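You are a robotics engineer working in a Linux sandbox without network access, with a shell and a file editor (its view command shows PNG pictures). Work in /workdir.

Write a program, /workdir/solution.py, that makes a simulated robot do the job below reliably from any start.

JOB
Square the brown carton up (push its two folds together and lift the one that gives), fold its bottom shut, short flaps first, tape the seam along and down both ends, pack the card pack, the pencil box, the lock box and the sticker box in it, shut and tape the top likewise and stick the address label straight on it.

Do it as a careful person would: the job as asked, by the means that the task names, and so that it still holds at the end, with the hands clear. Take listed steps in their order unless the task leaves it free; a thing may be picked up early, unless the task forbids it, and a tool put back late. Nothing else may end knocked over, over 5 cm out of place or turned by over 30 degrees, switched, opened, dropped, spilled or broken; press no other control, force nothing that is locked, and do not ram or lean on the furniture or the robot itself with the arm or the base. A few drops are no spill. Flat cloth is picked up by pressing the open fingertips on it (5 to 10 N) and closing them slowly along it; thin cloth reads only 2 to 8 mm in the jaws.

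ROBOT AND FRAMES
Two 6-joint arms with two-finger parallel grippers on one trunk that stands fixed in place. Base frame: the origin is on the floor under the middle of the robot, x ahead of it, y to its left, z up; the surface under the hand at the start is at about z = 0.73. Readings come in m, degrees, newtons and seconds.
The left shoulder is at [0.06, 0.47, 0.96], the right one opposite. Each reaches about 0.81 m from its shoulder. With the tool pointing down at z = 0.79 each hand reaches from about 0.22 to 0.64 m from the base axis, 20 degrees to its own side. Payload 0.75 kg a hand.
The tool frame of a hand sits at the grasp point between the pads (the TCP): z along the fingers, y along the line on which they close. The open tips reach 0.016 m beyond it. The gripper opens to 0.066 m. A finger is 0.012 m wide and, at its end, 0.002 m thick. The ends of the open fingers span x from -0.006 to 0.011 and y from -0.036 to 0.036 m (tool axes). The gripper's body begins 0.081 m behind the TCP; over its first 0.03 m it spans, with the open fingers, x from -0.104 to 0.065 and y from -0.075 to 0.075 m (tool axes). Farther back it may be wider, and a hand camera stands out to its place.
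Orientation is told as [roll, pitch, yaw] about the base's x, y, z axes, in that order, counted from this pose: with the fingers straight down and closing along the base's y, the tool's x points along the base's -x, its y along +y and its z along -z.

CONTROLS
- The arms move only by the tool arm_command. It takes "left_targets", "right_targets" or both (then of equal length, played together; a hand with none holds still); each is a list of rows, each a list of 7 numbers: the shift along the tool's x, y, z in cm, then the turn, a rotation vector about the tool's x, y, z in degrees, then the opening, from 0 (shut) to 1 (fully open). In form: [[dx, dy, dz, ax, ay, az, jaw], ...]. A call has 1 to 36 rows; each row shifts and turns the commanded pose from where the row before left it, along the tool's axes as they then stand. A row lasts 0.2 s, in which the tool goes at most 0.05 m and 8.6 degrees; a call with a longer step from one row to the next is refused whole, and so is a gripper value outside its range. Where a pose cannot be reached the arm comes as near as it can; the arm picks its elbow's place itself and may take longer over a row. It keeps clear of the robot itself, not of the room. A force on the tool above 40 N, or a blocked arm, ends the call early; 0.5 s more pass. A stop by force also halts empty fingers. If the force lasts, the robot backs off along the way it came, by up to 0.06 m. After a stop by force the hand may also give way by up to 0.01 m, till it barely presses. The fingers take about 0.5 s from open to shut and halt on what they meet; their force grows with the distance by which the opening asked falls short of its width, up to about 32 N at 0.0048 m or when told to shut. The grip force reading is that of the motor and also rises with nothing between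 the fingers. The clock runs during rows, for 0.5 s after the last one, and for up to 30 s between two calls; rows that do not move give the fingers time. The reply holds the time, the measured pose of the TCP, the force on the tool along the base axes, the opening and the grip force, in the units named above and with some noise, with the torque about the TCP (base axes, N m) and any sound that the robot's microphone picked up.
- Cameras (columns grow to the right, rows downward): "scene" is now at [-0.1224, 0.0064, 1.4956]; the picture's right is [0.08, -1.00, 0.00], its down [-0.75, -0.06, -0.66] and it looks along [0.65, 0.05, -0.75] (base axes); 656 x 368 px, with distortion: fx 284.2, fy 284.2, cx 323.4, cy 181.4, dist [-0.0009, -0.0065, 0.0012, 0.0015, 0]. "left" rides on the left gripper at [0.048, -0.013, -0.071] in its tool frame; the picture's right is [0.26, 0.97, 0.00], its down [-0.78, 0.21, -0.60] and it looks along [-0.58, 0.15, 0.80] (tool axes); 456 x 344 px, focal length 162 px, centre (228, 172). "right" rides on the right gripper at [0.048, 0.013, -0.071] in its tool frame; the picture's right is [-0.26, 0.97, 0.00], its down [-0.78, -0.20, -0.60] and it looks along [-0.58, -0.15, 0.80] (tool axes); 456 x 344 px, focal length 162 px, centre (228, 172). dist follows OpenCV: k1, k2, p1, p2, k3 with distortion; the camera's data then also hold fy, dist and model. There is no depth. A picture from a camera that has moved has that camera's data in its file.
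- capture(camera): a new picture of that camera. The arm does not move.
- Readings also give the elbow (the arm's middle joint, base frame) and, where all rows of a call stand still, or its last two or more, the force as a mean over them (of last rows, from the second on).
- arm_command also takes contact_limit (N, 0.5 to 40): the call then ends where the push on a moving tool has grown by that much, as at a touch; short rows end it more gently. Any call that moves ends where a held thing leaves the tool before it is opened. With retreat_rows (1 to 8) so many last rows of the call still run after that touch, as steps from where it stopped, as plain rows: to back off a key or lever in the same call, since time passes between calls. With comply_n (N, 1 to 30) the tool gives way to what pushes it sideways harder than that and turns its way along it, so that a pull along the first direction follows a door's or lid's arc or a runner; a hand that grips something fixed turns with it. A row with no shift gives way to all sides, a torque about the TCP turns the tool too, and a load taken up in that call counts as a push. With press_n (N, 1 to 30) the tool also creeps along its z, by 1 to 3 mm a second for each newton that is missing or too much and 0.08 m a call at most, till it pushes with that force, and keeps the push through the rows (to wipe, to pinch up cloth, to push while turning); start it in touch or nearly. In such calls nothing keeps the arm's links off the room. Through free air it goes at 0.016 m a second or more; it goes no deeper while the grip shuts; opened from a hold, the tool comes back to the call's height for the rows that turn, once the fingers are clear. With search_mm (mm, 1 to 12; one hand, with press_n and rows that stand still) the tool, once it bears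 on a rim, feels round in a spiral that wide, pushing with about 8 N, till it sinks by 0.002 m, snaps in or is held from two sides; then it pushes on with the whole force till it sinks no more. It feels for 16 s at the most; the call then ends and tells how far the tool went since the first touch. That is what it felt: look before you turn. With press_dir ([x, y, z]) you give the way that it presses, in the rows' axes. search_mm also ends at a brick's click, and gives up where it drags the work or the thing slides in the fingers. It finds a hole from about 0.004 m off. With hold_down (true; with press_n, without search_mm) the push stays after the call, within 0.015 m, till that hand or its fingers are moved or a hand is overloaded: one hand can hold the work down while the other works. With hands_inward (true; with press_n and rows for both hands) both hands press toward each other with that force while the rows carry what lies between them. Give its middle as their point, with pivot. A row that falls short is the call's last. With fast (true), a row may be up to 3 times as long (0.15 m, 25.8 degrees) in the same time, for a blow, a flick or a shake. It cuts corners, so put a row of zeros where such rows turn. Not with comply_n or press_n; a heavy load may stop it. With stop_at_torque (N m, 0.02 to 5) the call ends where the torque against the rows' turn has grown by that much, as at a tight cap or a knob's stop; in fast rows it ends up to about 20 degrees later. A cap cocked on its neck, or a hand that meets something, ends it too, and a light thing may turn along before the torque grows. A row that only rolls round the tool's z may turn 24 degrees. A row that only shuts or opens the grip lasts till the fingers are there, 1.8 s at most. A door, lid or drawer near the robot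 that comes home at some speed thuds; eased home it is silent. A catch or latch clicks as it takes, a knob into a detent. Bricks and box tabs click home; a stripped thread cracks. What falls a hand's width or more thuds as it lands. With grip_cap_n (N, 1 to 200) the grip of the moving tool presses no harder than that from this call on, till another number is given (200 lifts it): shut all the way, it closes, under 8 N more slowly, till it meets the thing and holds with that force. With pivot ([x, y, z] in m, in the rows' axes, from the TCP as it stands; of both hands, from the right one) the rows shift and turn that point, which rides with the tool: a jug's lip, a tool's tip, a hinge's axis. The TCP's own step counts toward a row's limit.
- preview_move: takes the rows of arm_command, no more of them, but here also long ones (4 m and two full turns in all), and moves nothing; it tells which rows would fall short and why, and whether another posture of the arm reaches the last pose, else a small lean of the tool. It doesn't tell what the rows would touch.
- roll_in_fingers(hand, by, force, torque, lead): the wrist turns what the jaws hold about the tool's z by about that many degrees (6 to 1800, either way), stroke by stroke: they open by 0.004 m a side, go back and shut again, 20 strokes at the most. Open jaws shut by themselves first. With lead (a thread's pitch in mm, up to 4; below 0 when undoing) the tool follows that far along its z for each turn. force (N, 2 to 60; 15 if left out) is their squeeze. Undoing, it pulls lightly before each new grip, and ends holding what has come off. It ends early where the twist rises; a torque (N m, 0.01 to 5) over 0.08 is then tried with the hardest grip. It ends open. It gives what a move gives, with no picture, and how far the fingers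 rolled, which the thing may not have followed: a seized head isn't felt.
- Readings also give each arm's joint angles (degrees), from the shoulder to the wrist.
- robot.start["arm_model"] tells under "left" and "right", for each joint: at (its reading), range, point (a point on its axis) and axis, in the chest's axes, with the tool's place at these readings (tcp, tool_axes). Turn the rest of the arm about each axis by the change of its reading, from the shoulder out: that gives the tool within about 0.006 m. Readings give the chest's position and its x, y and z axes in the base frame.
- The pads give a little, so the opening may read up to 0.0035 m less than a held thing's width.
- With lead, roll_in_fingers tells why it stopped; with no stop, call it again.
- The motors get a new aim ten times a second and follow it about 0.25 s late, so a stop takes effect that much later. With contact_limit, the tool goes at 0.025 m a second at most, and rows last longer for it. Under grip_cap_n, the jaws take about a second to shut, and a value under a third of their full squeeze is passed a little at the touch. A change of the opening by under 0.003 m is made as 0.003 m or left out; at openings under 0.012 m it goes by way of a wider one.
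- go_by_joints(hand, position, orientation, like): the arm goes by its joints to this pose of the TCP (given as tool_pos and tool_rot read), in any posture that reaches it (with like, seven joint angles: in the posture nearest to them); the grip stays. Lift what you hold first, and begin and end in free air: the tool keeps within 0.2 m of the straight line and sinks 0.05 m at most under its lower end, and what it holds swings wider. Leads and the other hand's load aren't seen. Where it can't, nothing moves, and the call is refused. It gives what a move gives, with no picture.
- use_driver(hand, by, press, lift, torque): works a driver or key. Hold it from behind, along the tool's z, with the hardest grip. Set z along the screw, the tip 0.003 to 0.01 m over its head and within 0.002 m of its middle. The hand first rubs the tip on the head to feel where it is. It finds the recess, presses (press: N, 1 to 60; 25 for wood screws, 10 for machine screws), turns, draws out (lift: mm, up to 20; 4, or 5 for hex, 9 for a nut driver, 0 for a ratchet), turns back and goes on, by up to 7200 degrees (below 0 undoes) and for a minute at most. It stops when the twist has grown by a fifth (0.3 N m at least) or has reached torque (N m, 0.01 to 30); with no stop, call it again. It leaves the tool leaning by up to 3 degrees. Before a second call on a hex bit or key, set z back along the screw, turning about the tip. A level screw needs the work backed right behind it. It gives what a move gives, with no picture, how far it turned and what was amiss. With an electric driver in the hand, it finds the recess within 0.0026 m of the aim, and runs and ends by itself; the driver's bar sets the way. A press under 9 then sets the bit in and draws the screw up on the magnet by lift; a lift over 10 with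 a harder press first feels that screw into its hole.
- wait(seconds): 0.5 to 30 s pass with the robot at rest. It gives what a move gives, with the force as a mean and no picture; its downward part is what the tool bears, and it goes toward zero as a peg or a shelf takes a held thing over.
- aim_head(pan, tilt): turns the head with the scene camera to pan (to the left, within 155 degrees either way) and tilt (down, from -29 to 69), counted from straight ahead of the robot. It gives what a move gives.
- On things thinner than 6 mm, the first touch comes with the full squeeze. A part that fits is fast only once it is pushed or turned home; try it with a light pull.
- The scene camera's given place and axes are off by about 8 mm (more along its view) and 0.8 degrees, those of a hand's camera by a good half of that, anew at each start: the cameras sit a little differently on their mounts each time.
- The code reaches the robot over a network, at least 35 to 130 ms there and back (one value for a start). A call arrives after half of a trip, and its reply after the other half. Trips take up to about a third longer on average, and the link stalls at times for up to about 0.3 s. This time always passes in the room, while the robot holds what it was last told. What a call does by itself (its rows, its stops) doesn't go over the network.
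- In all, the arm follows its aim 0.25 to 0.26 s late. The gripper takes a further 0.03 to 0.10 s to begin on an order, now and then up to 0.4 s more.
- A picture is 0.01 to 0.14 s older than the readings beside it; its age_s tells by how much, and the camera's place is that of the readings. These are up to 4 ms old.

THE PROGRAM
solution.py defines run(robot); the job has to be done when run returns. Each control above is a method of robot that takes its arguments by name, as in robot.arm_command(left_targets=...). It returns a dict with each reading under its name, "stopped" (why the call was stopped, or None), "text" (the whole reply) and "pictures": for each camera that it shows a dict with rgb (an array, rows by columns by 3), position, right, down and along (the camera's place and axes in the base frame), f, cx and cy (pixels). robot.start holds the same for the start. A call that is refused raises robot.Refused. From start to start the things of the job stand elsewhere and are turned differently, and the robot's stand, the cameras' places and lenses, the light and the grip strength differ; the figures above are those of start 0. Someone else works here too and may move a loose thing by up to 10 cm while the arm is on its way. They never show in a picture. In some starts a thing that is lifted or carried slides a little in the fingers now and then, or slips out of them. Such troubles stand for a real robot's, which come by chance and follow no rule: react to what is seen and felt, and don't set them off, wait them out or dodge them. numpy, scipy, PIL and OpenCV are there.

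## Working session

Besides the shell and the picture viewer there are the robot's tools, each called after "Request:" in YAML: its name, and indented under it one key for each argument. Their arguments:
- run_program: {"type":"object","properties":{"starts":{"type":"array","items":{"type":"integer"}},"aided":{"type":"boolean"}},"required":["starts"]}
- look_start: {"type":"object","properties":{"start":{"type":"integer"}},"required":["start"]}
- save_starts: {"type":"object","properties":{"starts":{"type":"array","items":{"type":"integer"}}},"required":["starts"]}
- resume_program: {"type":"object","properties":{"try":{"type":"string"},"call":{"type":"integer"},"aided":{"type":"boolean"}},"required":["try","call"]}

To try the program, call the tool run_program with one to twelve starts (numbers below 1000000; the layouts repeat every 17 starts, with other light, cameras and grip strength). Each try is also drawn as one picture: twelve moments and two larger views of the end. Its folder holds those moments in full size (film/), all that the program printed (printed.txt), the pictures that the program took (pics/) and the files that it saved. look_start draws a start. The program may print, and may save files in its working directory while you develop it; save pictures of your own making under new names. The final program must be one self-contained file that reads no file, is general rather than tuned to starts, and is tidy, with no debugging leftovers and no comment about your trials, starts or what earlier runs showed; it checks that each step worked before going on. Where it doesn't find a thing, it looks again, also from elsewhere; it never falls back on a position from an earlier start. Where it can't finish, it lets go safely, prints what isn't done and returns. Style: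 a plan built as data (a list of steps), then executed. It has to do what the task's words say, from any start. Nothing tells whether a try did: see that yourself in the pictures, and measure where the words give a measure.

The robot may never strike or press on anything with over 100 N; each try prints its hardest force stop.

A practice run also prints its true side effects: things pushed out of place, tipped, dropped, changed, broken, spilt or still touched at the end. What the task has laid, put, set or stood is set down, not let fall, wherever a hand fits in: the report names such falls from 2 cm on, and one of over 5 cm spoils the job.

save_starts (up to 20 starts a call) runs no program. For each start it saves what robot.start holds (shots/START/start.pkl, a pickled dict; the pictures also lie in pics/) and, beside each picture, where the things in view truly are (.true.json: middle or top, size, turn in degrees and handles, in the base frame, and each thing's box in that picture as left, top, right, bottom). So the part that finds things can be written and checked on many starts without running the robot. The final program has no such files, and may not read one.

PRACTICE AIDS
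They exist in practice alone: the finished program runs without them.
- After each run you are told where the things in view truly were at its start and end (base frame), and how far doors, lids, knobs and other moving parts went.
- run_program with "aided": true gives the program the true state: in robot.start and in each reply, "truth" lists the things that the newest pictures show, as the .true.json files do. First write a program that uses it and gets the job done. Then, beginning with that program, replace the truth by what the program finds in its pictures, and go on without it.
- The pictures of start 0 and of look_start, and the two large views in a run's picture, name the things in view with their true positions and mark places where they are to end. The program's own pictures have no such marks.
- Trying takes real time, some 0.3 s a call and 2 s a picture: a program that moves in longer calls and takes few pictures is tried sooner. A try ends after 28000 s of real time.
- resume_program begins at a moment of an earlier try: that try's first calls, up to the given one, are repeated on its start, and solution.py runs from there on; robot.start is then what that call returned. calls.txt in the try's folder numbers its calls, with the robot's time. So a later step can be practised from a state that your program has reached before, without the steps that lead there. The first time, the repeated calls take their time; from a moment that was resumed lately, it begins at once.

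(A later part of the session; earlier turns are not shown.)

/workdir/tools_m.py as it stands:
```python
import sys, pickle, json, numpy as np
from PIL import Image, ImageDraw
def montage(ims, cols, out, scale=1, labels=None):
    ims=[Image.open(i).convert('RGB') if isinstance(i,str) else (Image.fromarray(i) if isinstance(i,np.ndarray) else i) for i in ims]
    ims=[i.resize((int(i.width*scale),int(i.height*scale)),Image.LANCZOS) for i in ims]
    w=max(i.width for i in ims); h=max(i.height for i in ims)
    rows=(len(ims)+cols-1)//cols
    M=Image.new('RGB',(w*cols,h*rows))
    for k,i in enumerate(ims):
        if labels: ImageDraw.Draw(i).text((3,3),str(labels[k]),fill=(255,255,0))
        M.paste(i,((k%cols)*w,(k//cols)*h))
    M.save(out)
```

```bash
cd /workdir && ls runs/002_start7 runs/002_start7/* && head -60 runs/002_start7/printed.txt && cat runs/002_start7/calls.txt
```

```text
runs/002_start7/calls.txt
runs/002_start7/film.png
runs/002_start7/printed.txt
runs/002_start7/solution.py

runs/002_start7:
calls.txt
film
film.png
pics
printed.txt
solution.py

runs/002_start7/film:
00_0s.png
01_4s.png
02_6s.png
03_6s.png
04_11s.png
05_16s.png
06_23s.png
07_28s.png
08_36s.png
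09_36s.png
10_42s.png
11_42s.png

runs/002_start7/pics:
000_left.json
000_left.png
000_right.json
000_right.png
000_scene.json
000_scene.png
003_scene.json
003_scene.png
005_scene.json
005_scene.png
007_right.json
007_right.png
009_right.json
009_right.png
012_right.json
012_right.png
014_right.json
014_right.png
016_right.json
016_right.png
019_right.json
019_right.png
021_right.json
021_right.png
023_right.json
023_right.png
027_right.json
027_right.png
031_left.json
031_left.png
033_left.json
033_left.png
036_left.json
036_left.png
039_left.json
039_left.png
['stopped', 'text', 't', 'left_tool_pos', 'left_tool_rot', 'left_ft_force', 'left_moment', 'left_finger_gap', 'left_grip_force', 'left_joint angles', 'left_elbow', 'right_tool_pos', 'right_tool_rot', 'right_ft_force', 'right_moment', 'right_finger_gap', 'right_grip_force', 'right_joint angles', 'right_elbow', 'chest position', 'chest axes', 'head pan, tilt', 'truth', 'pictures', 'arm_model']
['Refused', '__class__', '__delattr__', '__dict__', '__dir__', '__doc__', '__eq__', '__firstlineno__', '__format__', '__ge__', '__getattr__', '__getattribute__', '__getstate__', '__gt__', '__hash__', '__init__', '__init_subclass__', '__le__', '__lt__', '__module__', '__ne__', '__new__', '__reduce__', '__reduce_ex__', '__repr__', '__setattr__', '__sizeof__', '__static_attributes__', '__str__', '__subclasshook__', '__weakref__', '_answer', '_n', 'start']
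-> left [0.35, 0.42, 1.0] [0. 0. 0.] 2.4 [0.3499, 0.418, 0.9974] [-0.7, 0.1, 0.2] [4.6, -0.2, 0.9] None []
t: 2.4
left_tool_pos: [0.3499, 0.418, 0.9974]
left_tool_rot: [-0.7, 0.1, 0.2]
left_ft_force: [4.6, -0.2, 0.9]
left_moment: [0.09, 0.07, -0.02]
left_finger_gap: 0.0659
left_grip_force: 0.1
left_joint angles: [9.7, -10.7, 0.0, 114.0, 0.7, 76.8, 9.7]
left_elbow: [0.0628, 0.4699, 1.2659]
right_tool_pos: [0.4116, -0.345, 1.0334]
right_tool_rot: [-0.3, 1.0, 0.1]
right_ft_force: [0.6, -0.9, -0.9]
right_moment: [0.0, -0.08, 0.07]
right_finger_gap: 0.0659
right_grip_force: 0.1
right_joint angles: [19.5, 3.5, 0.0, 90.8, 0.1, 86.8, 19.4]
right_elbow: [0.1329, -0.444, 1.2561]
left joints allow a turn about the tool's z of: [180.0, -160.0]
chest position: [0.0, 0.0001, 0.9601]
chest axes: [[1.0, 0.0, 0.0], [0.0, 1.0, 0.0], [0.0, 0.0, 1.0]]
head pan, tilt: [-0.2, 44.4]
-> right [0.35, -0.55, 1.05] [0. 0. 0.] 4.2 [0.3531, -0.5483, 1.0488] [0.4, 0.1, 0.0] [5.2, -1.4, 2.4] None []
taken ['stopped', 'text', 'taken', 'truth', 'pictures']
t: 5.7
left_tool_pos: [0.3495, 0.4182, 0.9969]
left_tool_rot: [-0.7, 0.2, 0.1]
left_ft_force: [3.8, 0.2, 0.3]
left_moment: [0.08, 0.06, 0.08]
left_finger_gap: 0.0659
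left_grip_force: 0.0
left_joint angles: [9.7, -10.8, 0.0, 114.1, 0.8, 76.8, 9.5]
left_elbow: [0.062, 0.47, 1.2662]
right_tool_pos: [0.3527, -0.5481, 1.0487]
right_tool_rot: [0.5, 0.2, 0.0]
right_ft_force: [3.9, -0.2, 1.6]
right_moment: [-0.09, 0.0, -0.04]
right_finger_gap: 0.0659
right_grip_force: 0.0
right_joint angles: [-15.2, -10.3, 0.0, 103.7, 0.4, 87.0, -15.3]
right_elbow: [0.065, -0.471, 1.266]
chest position: [0.0, 0.0001, 0.9601]
chest axes: [[1.0, 0.0, 0.0], [0.0, 1.0, 0.0], [0.0, 0.0, 1.0]]
head pan, tilt: [-20.0, 34.9]
-> right [0.55, -0.35, 0.93] [  0. -35.   0.] 8.0 [0.543, -0.3546, 0.9298] [-0.6, -34.2, 0.1] [-4.8, -1.7, -0.7] None []
-> right [0.62, -0.28, 0.95] [  0. -35.   0.] 9.3 [0.6196, -0.2801, 0.9508] [-0.4, -35.5, 0.4] [-7.5, -3.7, -1.1] None []
-> right [0.62, -0.45, 0.95] [  0. -35.   0.] 11.1 [0.6258, -0.4478, 0.9413] [0.5, -34.4, -0.4] [8.7, 1.6, 0.0] None []
-> right [0.62, -0.28, 0.85] [  0. -35.   0.] 12.8 [0.6158, -0.2796, 0.857] [-0.1, -35.3, 0.6] [-7.0, -3.0, 0.2] None []
-> right [0.62, -0.45, 0.85] [  0. -35.   0.] 14.5 [0.6213, -0.4502, 0.8424] [0.0, -34.6, -0.1] [8.1, 0.9, -3.1] None []
-> right [0.5, -0.55, 0.92] [0. 0. 0.] 16.3 [0.4967, -0.5453, 0.9137] [1.0, 0.0, -0.2] [-0.4, -0.3, -2.3] None []
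-> right [0.5, -0.62, 0.88] [ 0. 20.  0.] 17.6 [0.5031, -0.6203, 0.8929] [0.0, 18.6, -0.2] [-8.7, 2.8, -0.1] None []
-> right [0.5, -0.52, 0.84] [  0.   0. -70.] 20.2 [0.5003, -0.5234, 0.8331] [-1.0, 0.3, -69.5] [6.6, -1.0, -2.1] None []
-> right [0.5, -0.62, 0.92] [0. 0. 0.] 22.8 [0.4949, -0.6168, 0.9165] [0.3, 0.6, -0.4] [-0.7, 1.2, -2.9] None []
-> right [0.47, -0.72, 0.84] [ 0.  0. 80.] 25.6 [0.4746, -0.7202, 0.85] [-1.4, -0.1, 79.7] [-4.1, 2.8, 0.1] None []
-> right [0.47, -0.72, 0.95] [0. 0. 0.] 28.4 [0.4691, -0.7188, 0.9355] [0.9, 1.2, 1.1] [-0.2, -0.2, -3.5] None []
-> left [0.5, 0.03, 0.9] [0. 0. 0.] 31.5 [0.4869, 0.0711, 0.8996] [1.0, 1.0, -0.1] [2.8, -1.4, 0.1] None []
-> left [0.52, 0.01, 0.83] [  0. -30.   0.] 33.0 [0.519, 0.0081, 0.8385] [-0.5, -30.3, 0.4] [-4.1, 6.2, 0.8] None []
-> left [0.52, 0.12, 0.85] [  0.   0. -80.] 36.1 [0.5217, 0.118, 0.85] [0.6, -0.2, -79.9] [-8.3, 5.4, -0.5] None []
1 2.4 s arm_command
2 4.2 s arm_command
3 4.3 s capture
4 5.7 s aim_head
5 5.8 s capture
6 8.0 s arm_command
7 8.1 s capture
8 9.3 s arm_command
9 9.4 s capture
10 11.1 s arm_command
11 11.2 s capture
12 12.8 s arm_command
13 12.9 s capture
14 14.5 s arm_command
15 14.7 s capture
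16 16.3 s arm_command
17 16.4 s capture
18 17.6 s arm_command
19 17.7 s capture
20 20.2 s arm_command
21 20.3 s capture
22 22.8 s arm_command
23 25.6 s arm_command
24 25.7 s capture
25 28.4 s arm_command
26 31.5 s arm_command
27 31.6 s capture
28 33.0 s arm_command
29 33.1 s capture
30 36.1 s arm_command
31 36.2 s capture
32 38.9 s arm_command
33 40.9 s arm_command
34 41.0 s capture
35 41.9 s arm_command
```

View /workdir/runs/002_start7/film.png

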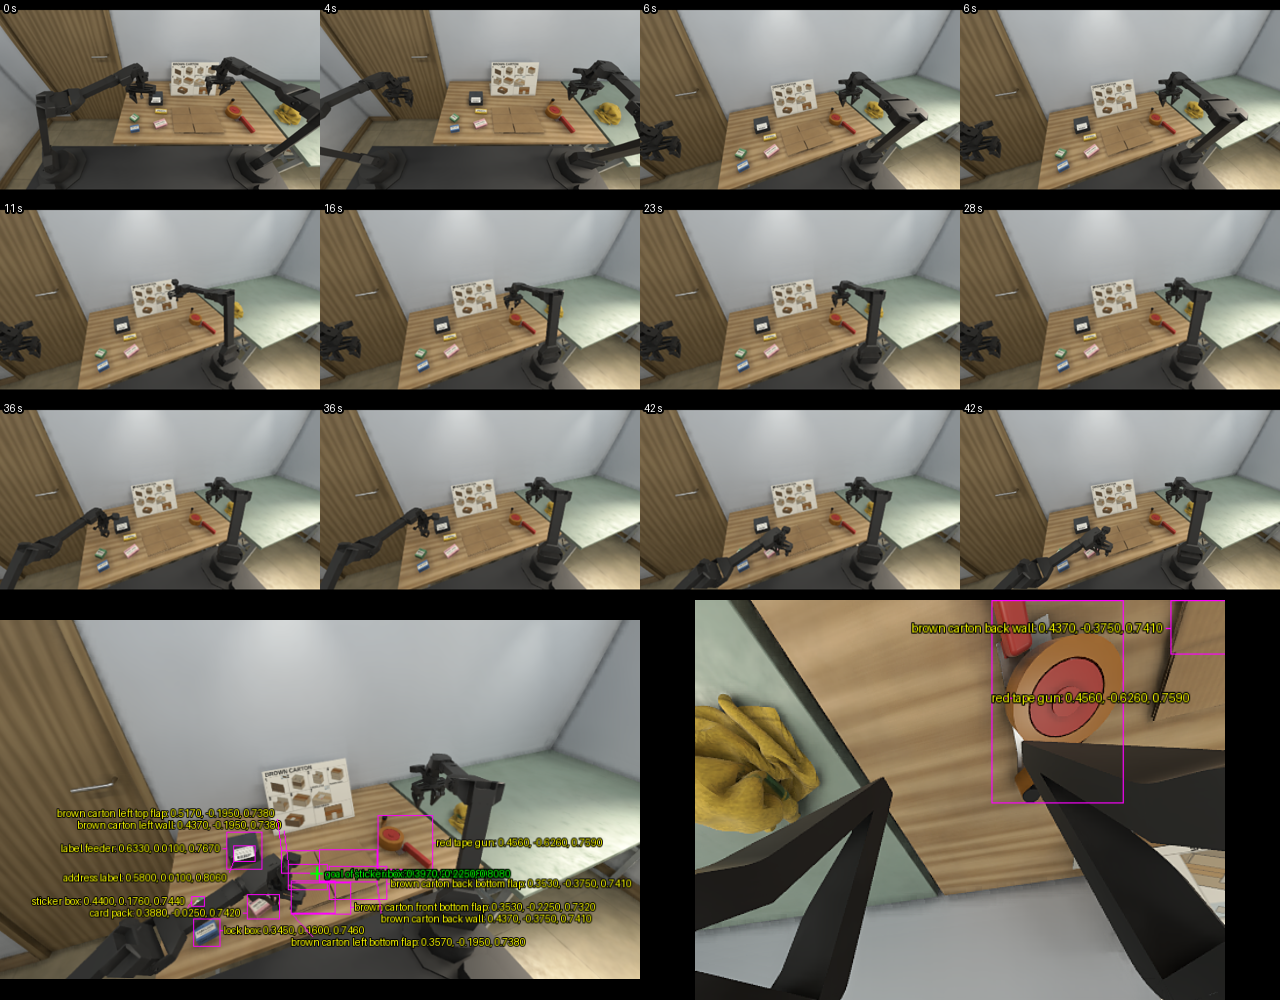

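```bash
cd /workdir && python3 -c "
from tools_m import *
import glob
f=sorted(glob.glob('runs/002_start7/pics/*right.png'))[1:]
ims=[Image.open(x).rotate(180) for x in f]
montage(ims[:5],3,'v/a.png',1.45,[x[-13:] for x in f])
montage(ims[5:],2,'v/b.png',2,[x[-13:] for x in f[5:]])
f=sorted(glob.glob('runs/002_start7/pics/*left.png'))[1:]
ims=[Image.open(x).rotate(180) for x in f]
montage(ims,2,'v/c.png',2,[x[-13:] for x in f])
"
```

```text
(no output)
```

View /workdir/v/a.png

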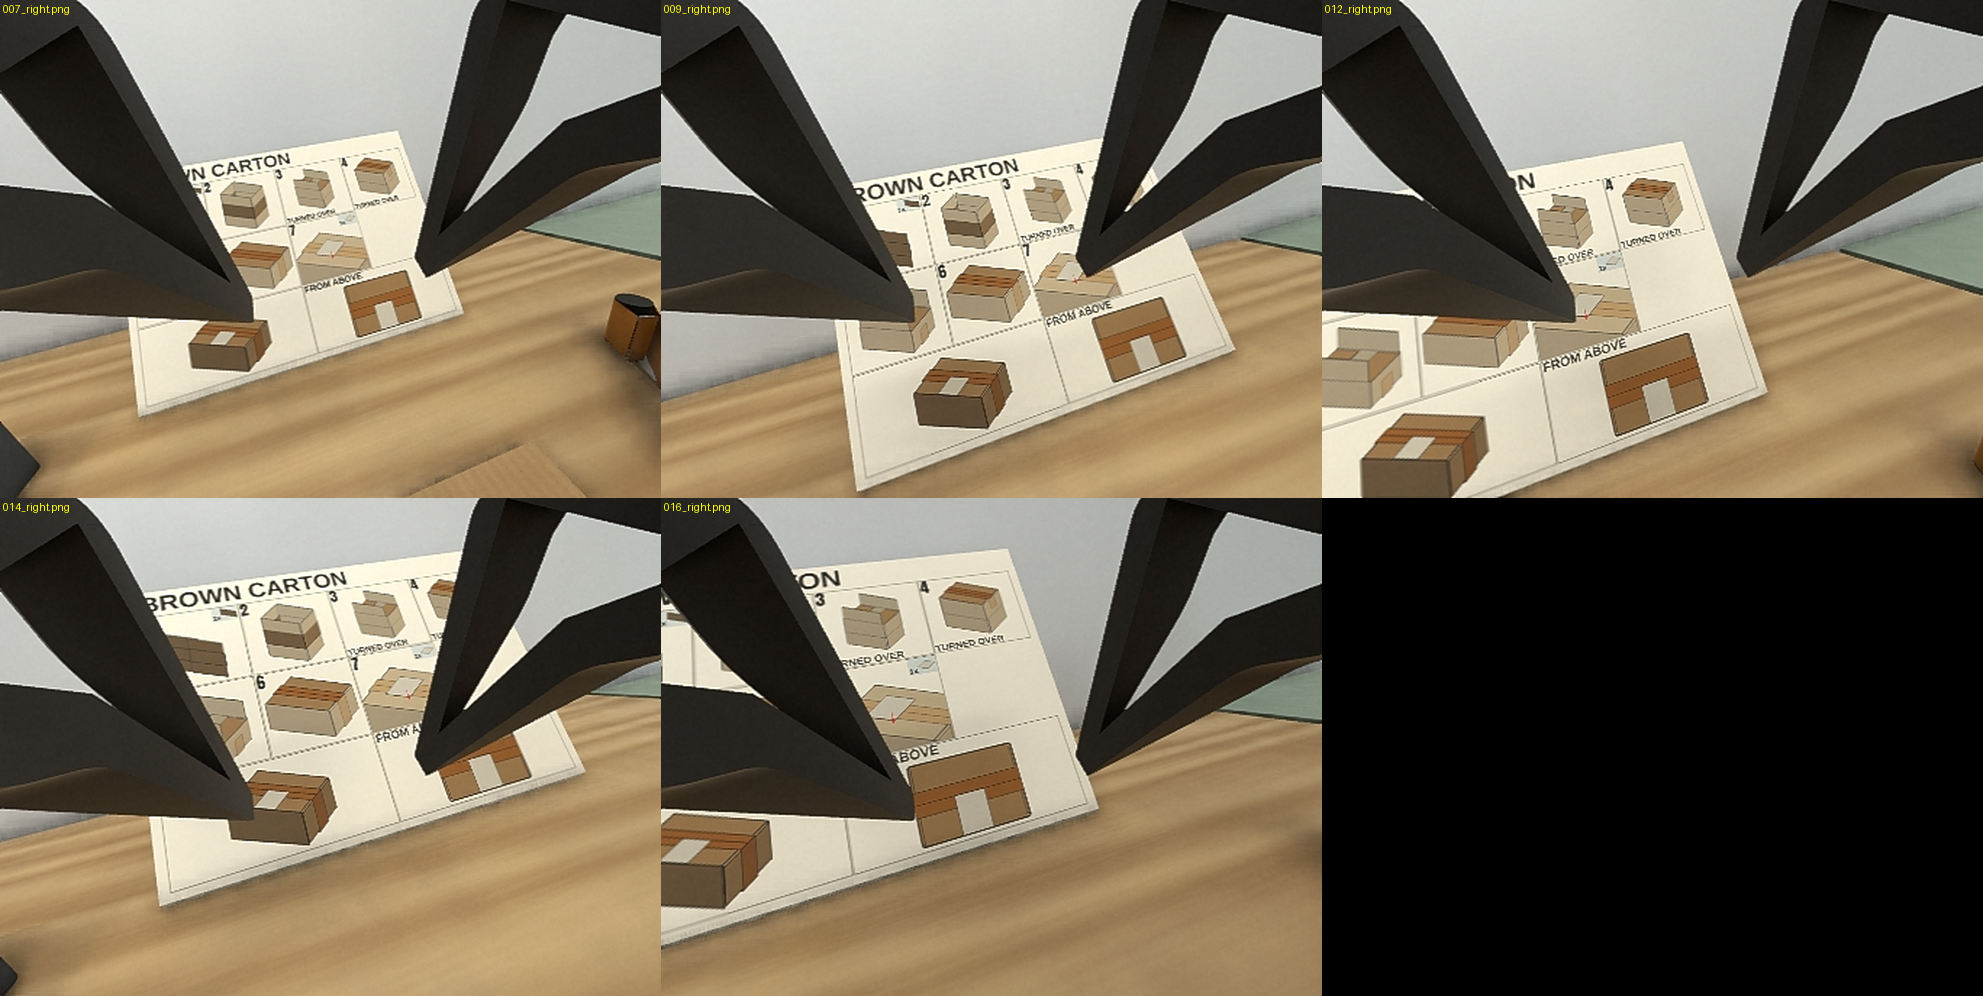

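View /workdir/v/b.png

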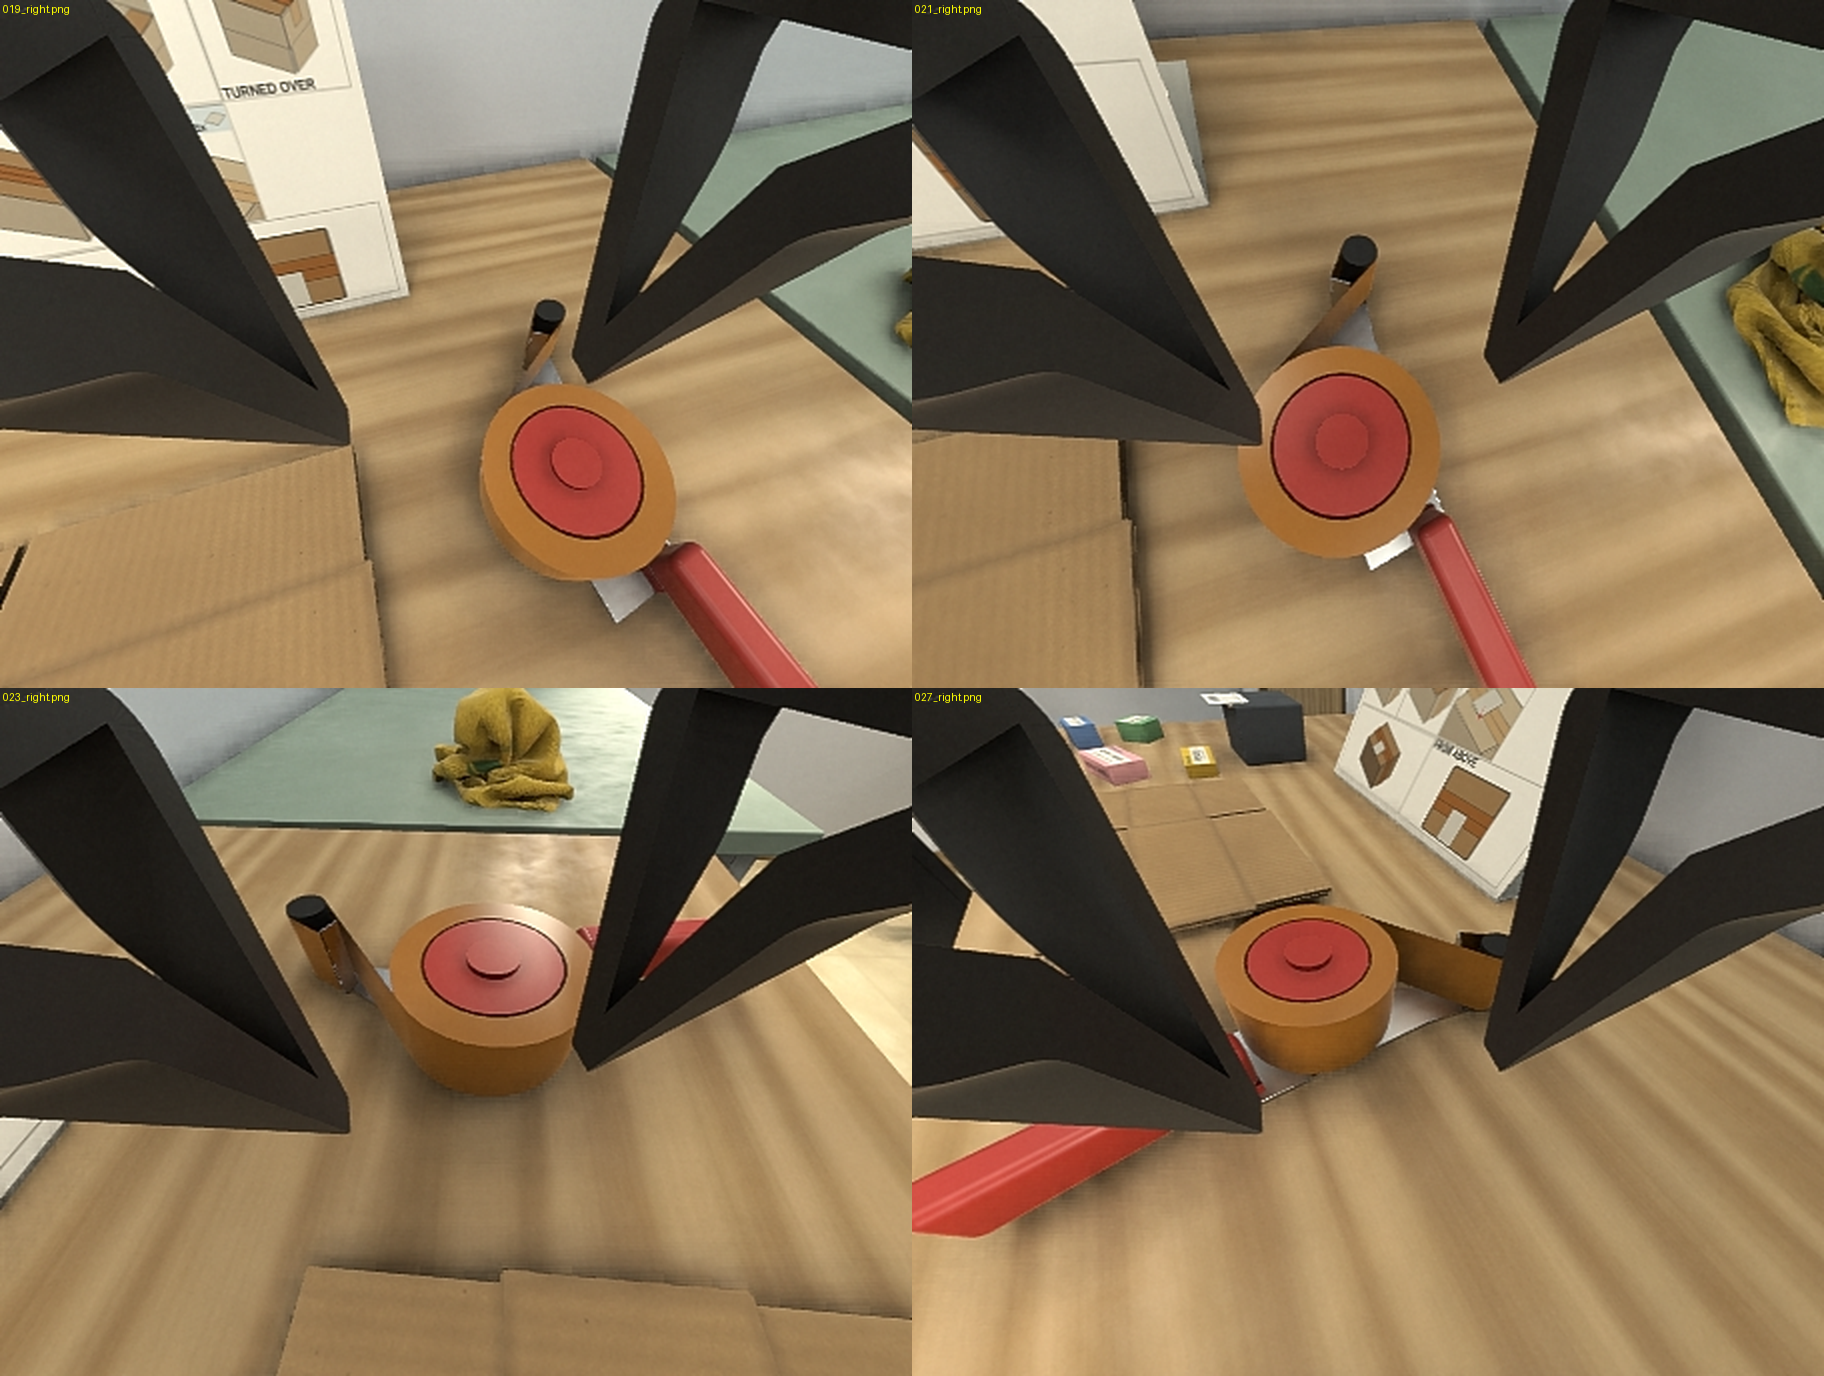

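View /workdir/v/c.png

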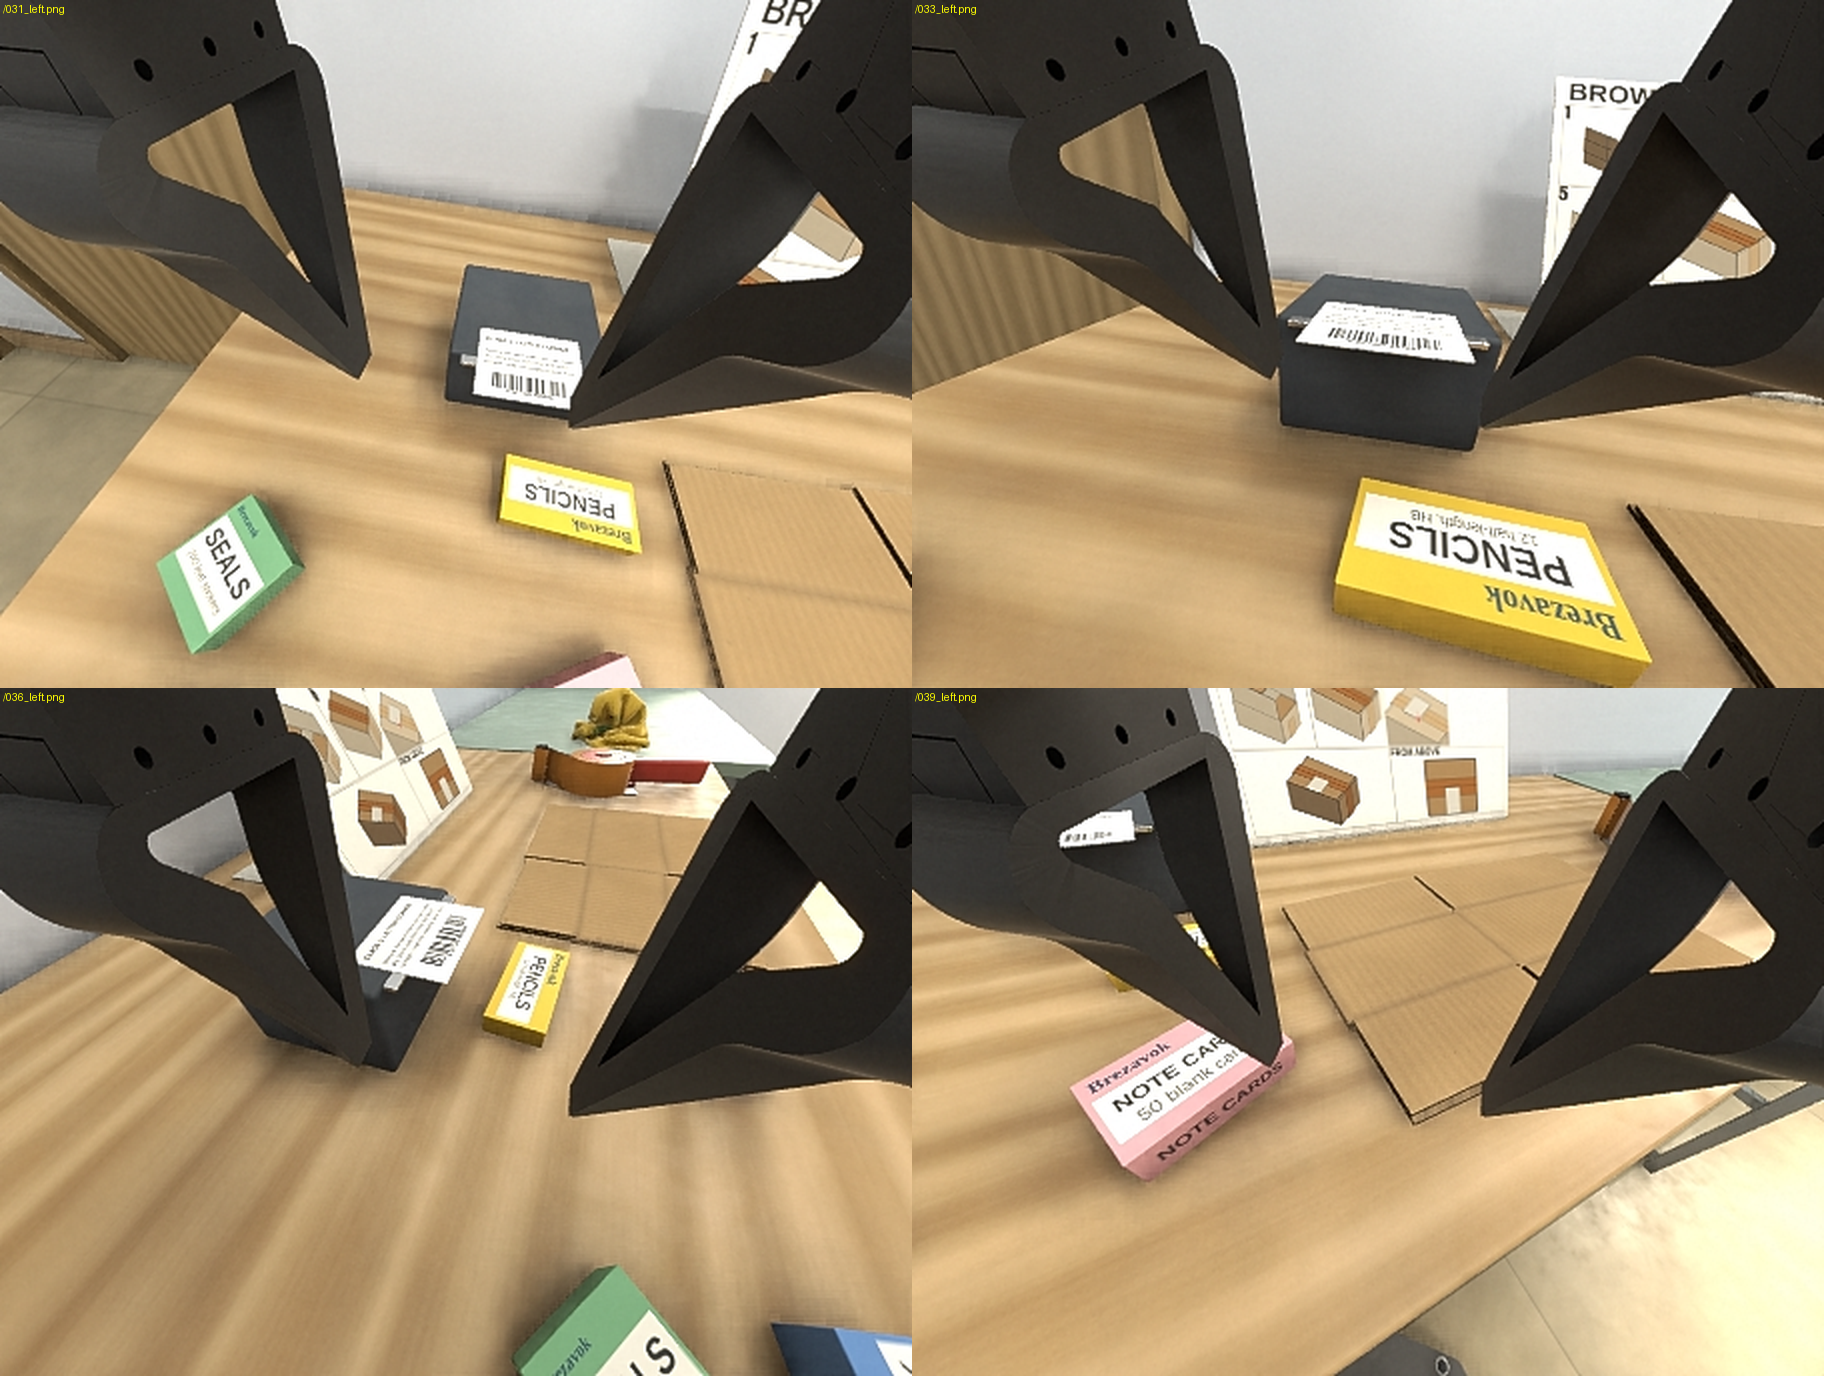

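```bash
cd /workdir
cat > dev/lib1.py <<'EOF'
import numpy as np, cv2, json, pickle, time
from scipy.spatial.transform import Rotation as Rot
R0=np.diag([-1.,1.,-1.])
def rpy(r,p,y): return Rot.from_euler('xyz',[r,p,y],degrees=True).as_matrix()@R0
def torpy(R): return Rot.from_matrix(R@R0).as_euler('xyz',degrees=True)
def pose(r,h): return np.array(r[h+'_tool_pos']), rpy(*r[h+'_tool_rot'])
def seg(p0,Ra,p1,Rb,jaw,step=0.04,ang=8.0,n=None):
    rv=Rot.from_matrix(Ra.T@Rb).as_rotvec()
    n=n or max(1,int(np.ceil(max(np.linalg.norm(p1-p0)/step,np.degrees(np.linalg.norm(rv))/ang))))
    rows=[];R=Ra
    for i in range(n):
        d=R.T@(p1-p0)/n
        rows.append([*(d*100),*(np.degrees(rv)/n),jaw]); R=R@Rot.from_rotvec(rv/n).as_matrix()
    return [[float(x) for x in r] for r in rows]
class Log:
    def __init__(s,robot):
        s.robot=robot; s.items=[('start',{},s.strip(robot.start))]; s.Refused=robot.Refused; s.start=robot.start; s.t0=time.time()
    def strip(s,r):
        r=dict(r); r['pictures']={c:{k:v for k,v in p.items() if k!='rgb'} for c,p in r.get('pictures',{}).items()}
        return r
    def __getattr__(s,n):
        def f(**k):
            r=getattr(s.robot,n)(**k); s.items.append((n,k,s.strip(r))); return r
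        return f
    def save(s):
        pickle.dump(s.items,open('log.pkl','wb'))
EOF
cat dev/lib1.py > solution.py; cat >> solution.py <<'EOF'
def run(robot):
    robot=Log(robot)
    try: body(robot)
    finally: robot.save(); print('real',time.time()-robot.t0)
def body(robot):
    r=robot.start
    def show(tag,h): print(tag,r['t'],r[h+'_tool_pos'],r[h+'_tool_rot'],r[h+'_ft_force'],r[h+'_finger_gap'],r['stopped'])
    def mv(h,p,R,jaw=1,**k):
        nonlocal r
        p0,Ra=pose(r,h)
        r=robot.arm_command(**{h+'_targets':seg(p0,Ra,np.array(p),R,jaw)},**k); show(f'{p}',h)
    def raw(h,rows,**k):
        nonlocal r
        r=robot.arm_command(**{h+'_targets':rows},**k); show(f'raw {rows[0]}x{len(rows)}',h)
    mv('right',[0.45,-0.3,0.9],rpy(0,0,0))
    for i in range(3): raw('right',[[0,0,0,0,0,0,1]]*3)
    for i in range(2):
        raw('right',[[0,0,2.5,0,0,0,1]]*2); raw('right',[[0,0,-2.5,0,0,0,1]]*2)
    for i in range(6): raw('right',[[0,0,-0.2,0,0,0,1]])
    for i in range(6): raw('right',[[0,0,0.2,0,0,0,1]])
    for i in range(4): raw('right',[[0,0.2,0,0,0,0,1]])
    for i in range(4): raw('right',[[0,-0.2,0,0,0,0,1]])
    for i in range(4): raw('right',[[0.2,0,0,0,0,0,1]])
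    for i in range(4): raw('right',[[-0.2,0,0,0,0,0,1]])
    mv('right',[0.45,-0.3,0.78],rpy(0,0,0),0)
    robot.capture(camera='right')
    raw('right',[[0,0,0.3,0,0,0,0]]*15,contact_limit=8); print(r['text'])
    for i in range(2): raw('right',[[0,0,0,0,0,0,0]]*3)
    for i in range(4): raw('right',[[0,0,0.3,0,0,0,0]])
    for i in range(2): raw('right',[[0,0,0,0,0,0,0]]*3)
    for i in range(6): raw('right',[[0,0,-0.4,0,0,0,0]])
    print(robot.preview_move(right_targets=[[0,0,-20,0,0,0,1],[-40,0,0,0,0,0,1]])['text'])
    for p,o in [([0.35,-0.2,0.95],(0,10,30)),([0.35,-0.1,0.9],(0,10,60)),([0.4,-0.15,0.9],(0,-10,90)),([0.45,-0.1,0.95],(20,10,0)),([0.4,-0.3,1.05],(0,-10,60)),([0.3,-0.3,0.9],(0,-30,45))]:
        mv('right',p,rpy(*o)); x=robot.capture(camera='right')
    print(x['truth'])
    mv('right',[0.4,-0.45,1.0],rpy(0,0,0))
    for p,o in [([0.35,0.2,0.95],(0,10,-30)),([0.35,0.1,0.9],(0,10,-60)),([0.4,0.15,0.9],(0,-10,-90)),([0.45,0.1,0.95],(-20,10,0)),([0.4,0.3,1.05],(0,-10,-60)),([0.3,0.3,0.9],(0,-30,-45))]:
        mv('left',p,rpy(*o)); x=robot.capture(camera='left')
EOF
```

```text
(no output)
```

Request:
run_program:
  starts: [7]
  aided: true

```text
start 7: the program ran to its end; ended at 77 s after 79 calls; force stops 0; side effects: none; picture: runs/003_start7/film.png
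truly, at the start (base frame, m): brown carton middle [0.437, -0.225, 0.732], turned -90.0 degrees; card pack middle [0.388, -0.025, 0.742], turned -67.0 degrees; brown carton inside top [0.397, -0.225, 0.808], turned -90.0 degrees; pencil box middle [0.51, -0.033, 0.739], turned 86.0 degrees; lock box middle [0.345, 0.16, 0.746], turned -77.0 degrees; sticker box middle [0.44, 0.176, 0.744], turned -127.0 degrees; address label middle [0.58, 0.01, 0.806], turned -90.0 degrees; brown carton back wall middle [0.437, -0.375, 0.741], turned to 178.0 degrees (shut 90.0, open 0.0); brown carton back bottom flap middle [0.353, -0.375, 0.741], turned to 0.0 degrees (shut 90.0, open 0.0); brown carton back top flap middle [0.521, -0.375, 0.741], turned to 0.0 degrees (shut 90.0, open 0.0); brown carton front bottom flap middle [0.353, -0.225, 0.732], turned to 0.0 degrees (shut 90.0, open 0.0); brown carton left wall middle [0.437, -0.195, 0.738], turned to 2.0 degrees (shut 90.0, open 0.0); brown carton left bottom flap middle [0.357, -0.195, 0.738], turned to 0.0 degrees (shut 90.0, open 0.0); brown carton front top flap middle [0.521, -0.225, 0.732], turned to 0.0 degrees (shut 90.0, open 0.0); brown carton left top flap middle [0.517, -0.195, 0.738], turned to 0.0 degrees (shut 90.0, open 0.0); red tape gun middle [0.456, -0.626, 0.759], turned 10.0 degrees
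truly, at the end (base frame, m): card pack middle [0.388, -0.025, 0.742], turned -67.0 degrees; brown carton inside top [0.397, -0.225, 0.808], turned -90.0 degrees; pencil box middle [0.51, -0.033, 0.739], turned 86.0 degrees; lock box middle [0.345, 0.16, 0.746], turned -77.0 degrees; sticker box middle [0.44, 0.176, 0.744], turned -127.0 degrees; address label middle [0.58, 0.01, 0.806], turned -90.0 degrees; brown carton back wall middle [0.437, -0.375, 0.741], turned to 178.0 degrees (shut 90.0, open 0.0); brown carton back bottom flap middle [0.353, -0.375, 0.741], turned to 0.0 degrees (shut 90.0, open 0.0); brown carton back top flap middle [0.521, -0.375, 0.741], turned to 0.0 degrees (shut 90.0, open 0.0); red tape gun middle [0.456, -0.626, 0.759], turned 10.0 degrees; brown carton front bottom flap middle [0.353, -0.225, 0.732], turned to 0.0 degrees (shut 90.0, open 0.0); brown carton left wall middle [0.437, -0.195, 0.738], turned to 2.0 degrees (shut 90.0, open 0.0); brown carton left bottom flap middle [0.357, -0.195, 0.738], turned to 0.0 degrees (shut 90.0, open 0.0); brown carton front top flap middle [0.521, -0.225, 0.732], turned to 0.0 degrees (shut 90.0, open 0.0); brown carton left top flap middle [0.517, -0.195, 0.738], turned to 0.0 degrees (shut 90.0, open 0.0)
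truly, parts that move: brown carton back wall turns from 90 (shut) to 0 (open) degrees: 178 at the start, 178 to 178 on the way, 178 at the end; brown carton back bottom flap turns from 90 (shut) to 0 (open) degrees: 0 at the start, 0 to 0 on the way, 0 at the end; brown carton back top flap turns from 90 (shut) to 0 (open) degrees: 0 at the start, 0 to 0 on the way, 0 at the end; brown carton front bottom flap turns from 90 (shut) to 0 (open) degrees: 0 at the start, 0 to 0 on the way, 0 at the end; brown carton left wall turns from 90 (shut) to 0 (open) degrees: 2 at the start, 2 to 2 on the way, 2 at the end; brown carton left bottom flap turns from 90 (shut) to 0 (open) degrees: 0 at the start, 0 to 0 on the way, 0 at the end; brown carton front top flap turns from 90 (shut) to 0 (open) degrees: 0 at the start, 0 to 0 on the way, 0 at the end; brown carton left top flap turns from 90 (shut) to 0 (open) degrees: 0 at the start, 0 to 0 on the way, 0 at the end
s': 'turns', 'axis': [0.0, -1.0, 0.0], 'pivot': [0.392, -0.375, 0.741], 'now': 0.0, 'shut_open': [90.0, 0.0]}, {'name': 'brown carton front bottom flap', 'centre': [0.353, -0.225, 0.732], 'handles': [[0.323, -0.191, 0.732]], 'moves': 'turns', 'axis': [0.0, 1.0, 0.0], 'pivot': [0.391, -0.225, 0.732], 'now': 0.0, 'shut_open': [90.0, 0.0]}, {'name': 'brown carton left bottom flap', 'centre': [0.357, -0.195, 0.738], 'handles': [[0.327, -0.219, 0.739]], 'moves': 'turns', 'axis': [0.0, -1.0, 0.03], 'pivot': [0.395, -0.195, 0.738], 'now': 0.0, 'shut_open': [90.0, 0.0]}, {'name': 'brown carton back wall', 'centre': [0.437, -0.375, 0.741], 'moves': 'turns', 'axis': [-1.0, 0.0, 0.0], 'pivot': [0.437, -0.48, 0.739], 'now': 178.0, 'shut_open': [90.0, 0.0]}, {'name': 'brown carton left wall', 'centre': [0.437, -0.195, 0.738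], 'moves': 'turns', 'axis': [-1.0, 0.0, 0.0], 'pivot': [0.437, -0.27, 0.739], 'now': 2.0, 'shut_open': [90.0, 0.0]}, {'name': 'brown carton back top flap', 'centre': [0.521, -0.375, 0.741], 'handles': [[0.551, -0.375, 0.741]], 'moves': 'turns', 'axis': [0.0, 1.0, 0.0], 'pivot': [0.483, -0.375, 0.741], 'now': 0.0, 'shut_open': [90.0, 0.0]}, {'name': 'brown carton front top flap', 'centre': [0.521, -0.225, 0.732], 'handles': [[0.551, -0.225, 0.732]], 'moves': 'turns', 'axis': [0.0, -1.0, 0.0], 'pivot': [0.483, -0.225, 0.732], 'now': 0.0, 'shut_open': [90.0, 0.0]}, {'name': 'brown carton left top flap', 'centre': [0.517, -0.195, 0.738], 'handles': [[0.547, -0.195, 0.738]], 'moves': 'turns', 'axis': [0.0, 1.0, -0.03], 'pivot': [0.479, -0.195, 0.738], 'now': 0.0, 'shut_open': [90.0, 0.0]}, {'name': 'red tape gun', 'centre': [0.456, -0.626, 0.759], 'size': [0.307, 0.125, 0.058], 'yaw': 10.0, 'tilt': 0, 'foot_top_z': [0.73, 0.788], 'handles': [[0.367, -0.659, 0.759]]}]
[0.4, -0.45, 1.0] 64.9 [0.3967, -0.4477, 0.9992] [0.8, -0.2, 0.6] [-4.6, -0.1, -1.9] 0.0659 None
[0.35, 0.2, 0.95] 66.4 [0.3493, 0.1995, 0.9464] [-0.1, 10.5, -29.6] [5.3, -4.4, 0.0] 0.0659 None
[0.35, 0.1, 0.9] 67.9 [0.3485, 0.1021, 0.9053] [-0.1, 9.4, -59.7] [-4.0, 6.1, -0.4] 0.0659 None
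[0.4, 0.15, 0.9] 69.6 [0.4033, 0.1463, 0.8965] [-0.3, -9.1, -90.4] [6.0, -4.6, -0.1] 0.0659 None
[0.45, 0.1, 0.95] 72.8 [0.4459, 0.1016, 0.9546] [-20.4, 9.6, -1.1] [-7.6, 5.1, -1.6] 0.0659 None
[0.4, 0.3, 1.05] 75.3 [0.3993, 0.2981, 1.0469] [-0.9, -10.5, -58.7] [5.5, -2.1, 0.8] 0.0659 None
[0.3, 0.3, 0.9] 77.0 [0.3041, 0.3046, 0.9029] [0.4, -30.0, -45.5] [3.2, -1.5, -0.3] 0.0659 None
real 70.74547910690308
```

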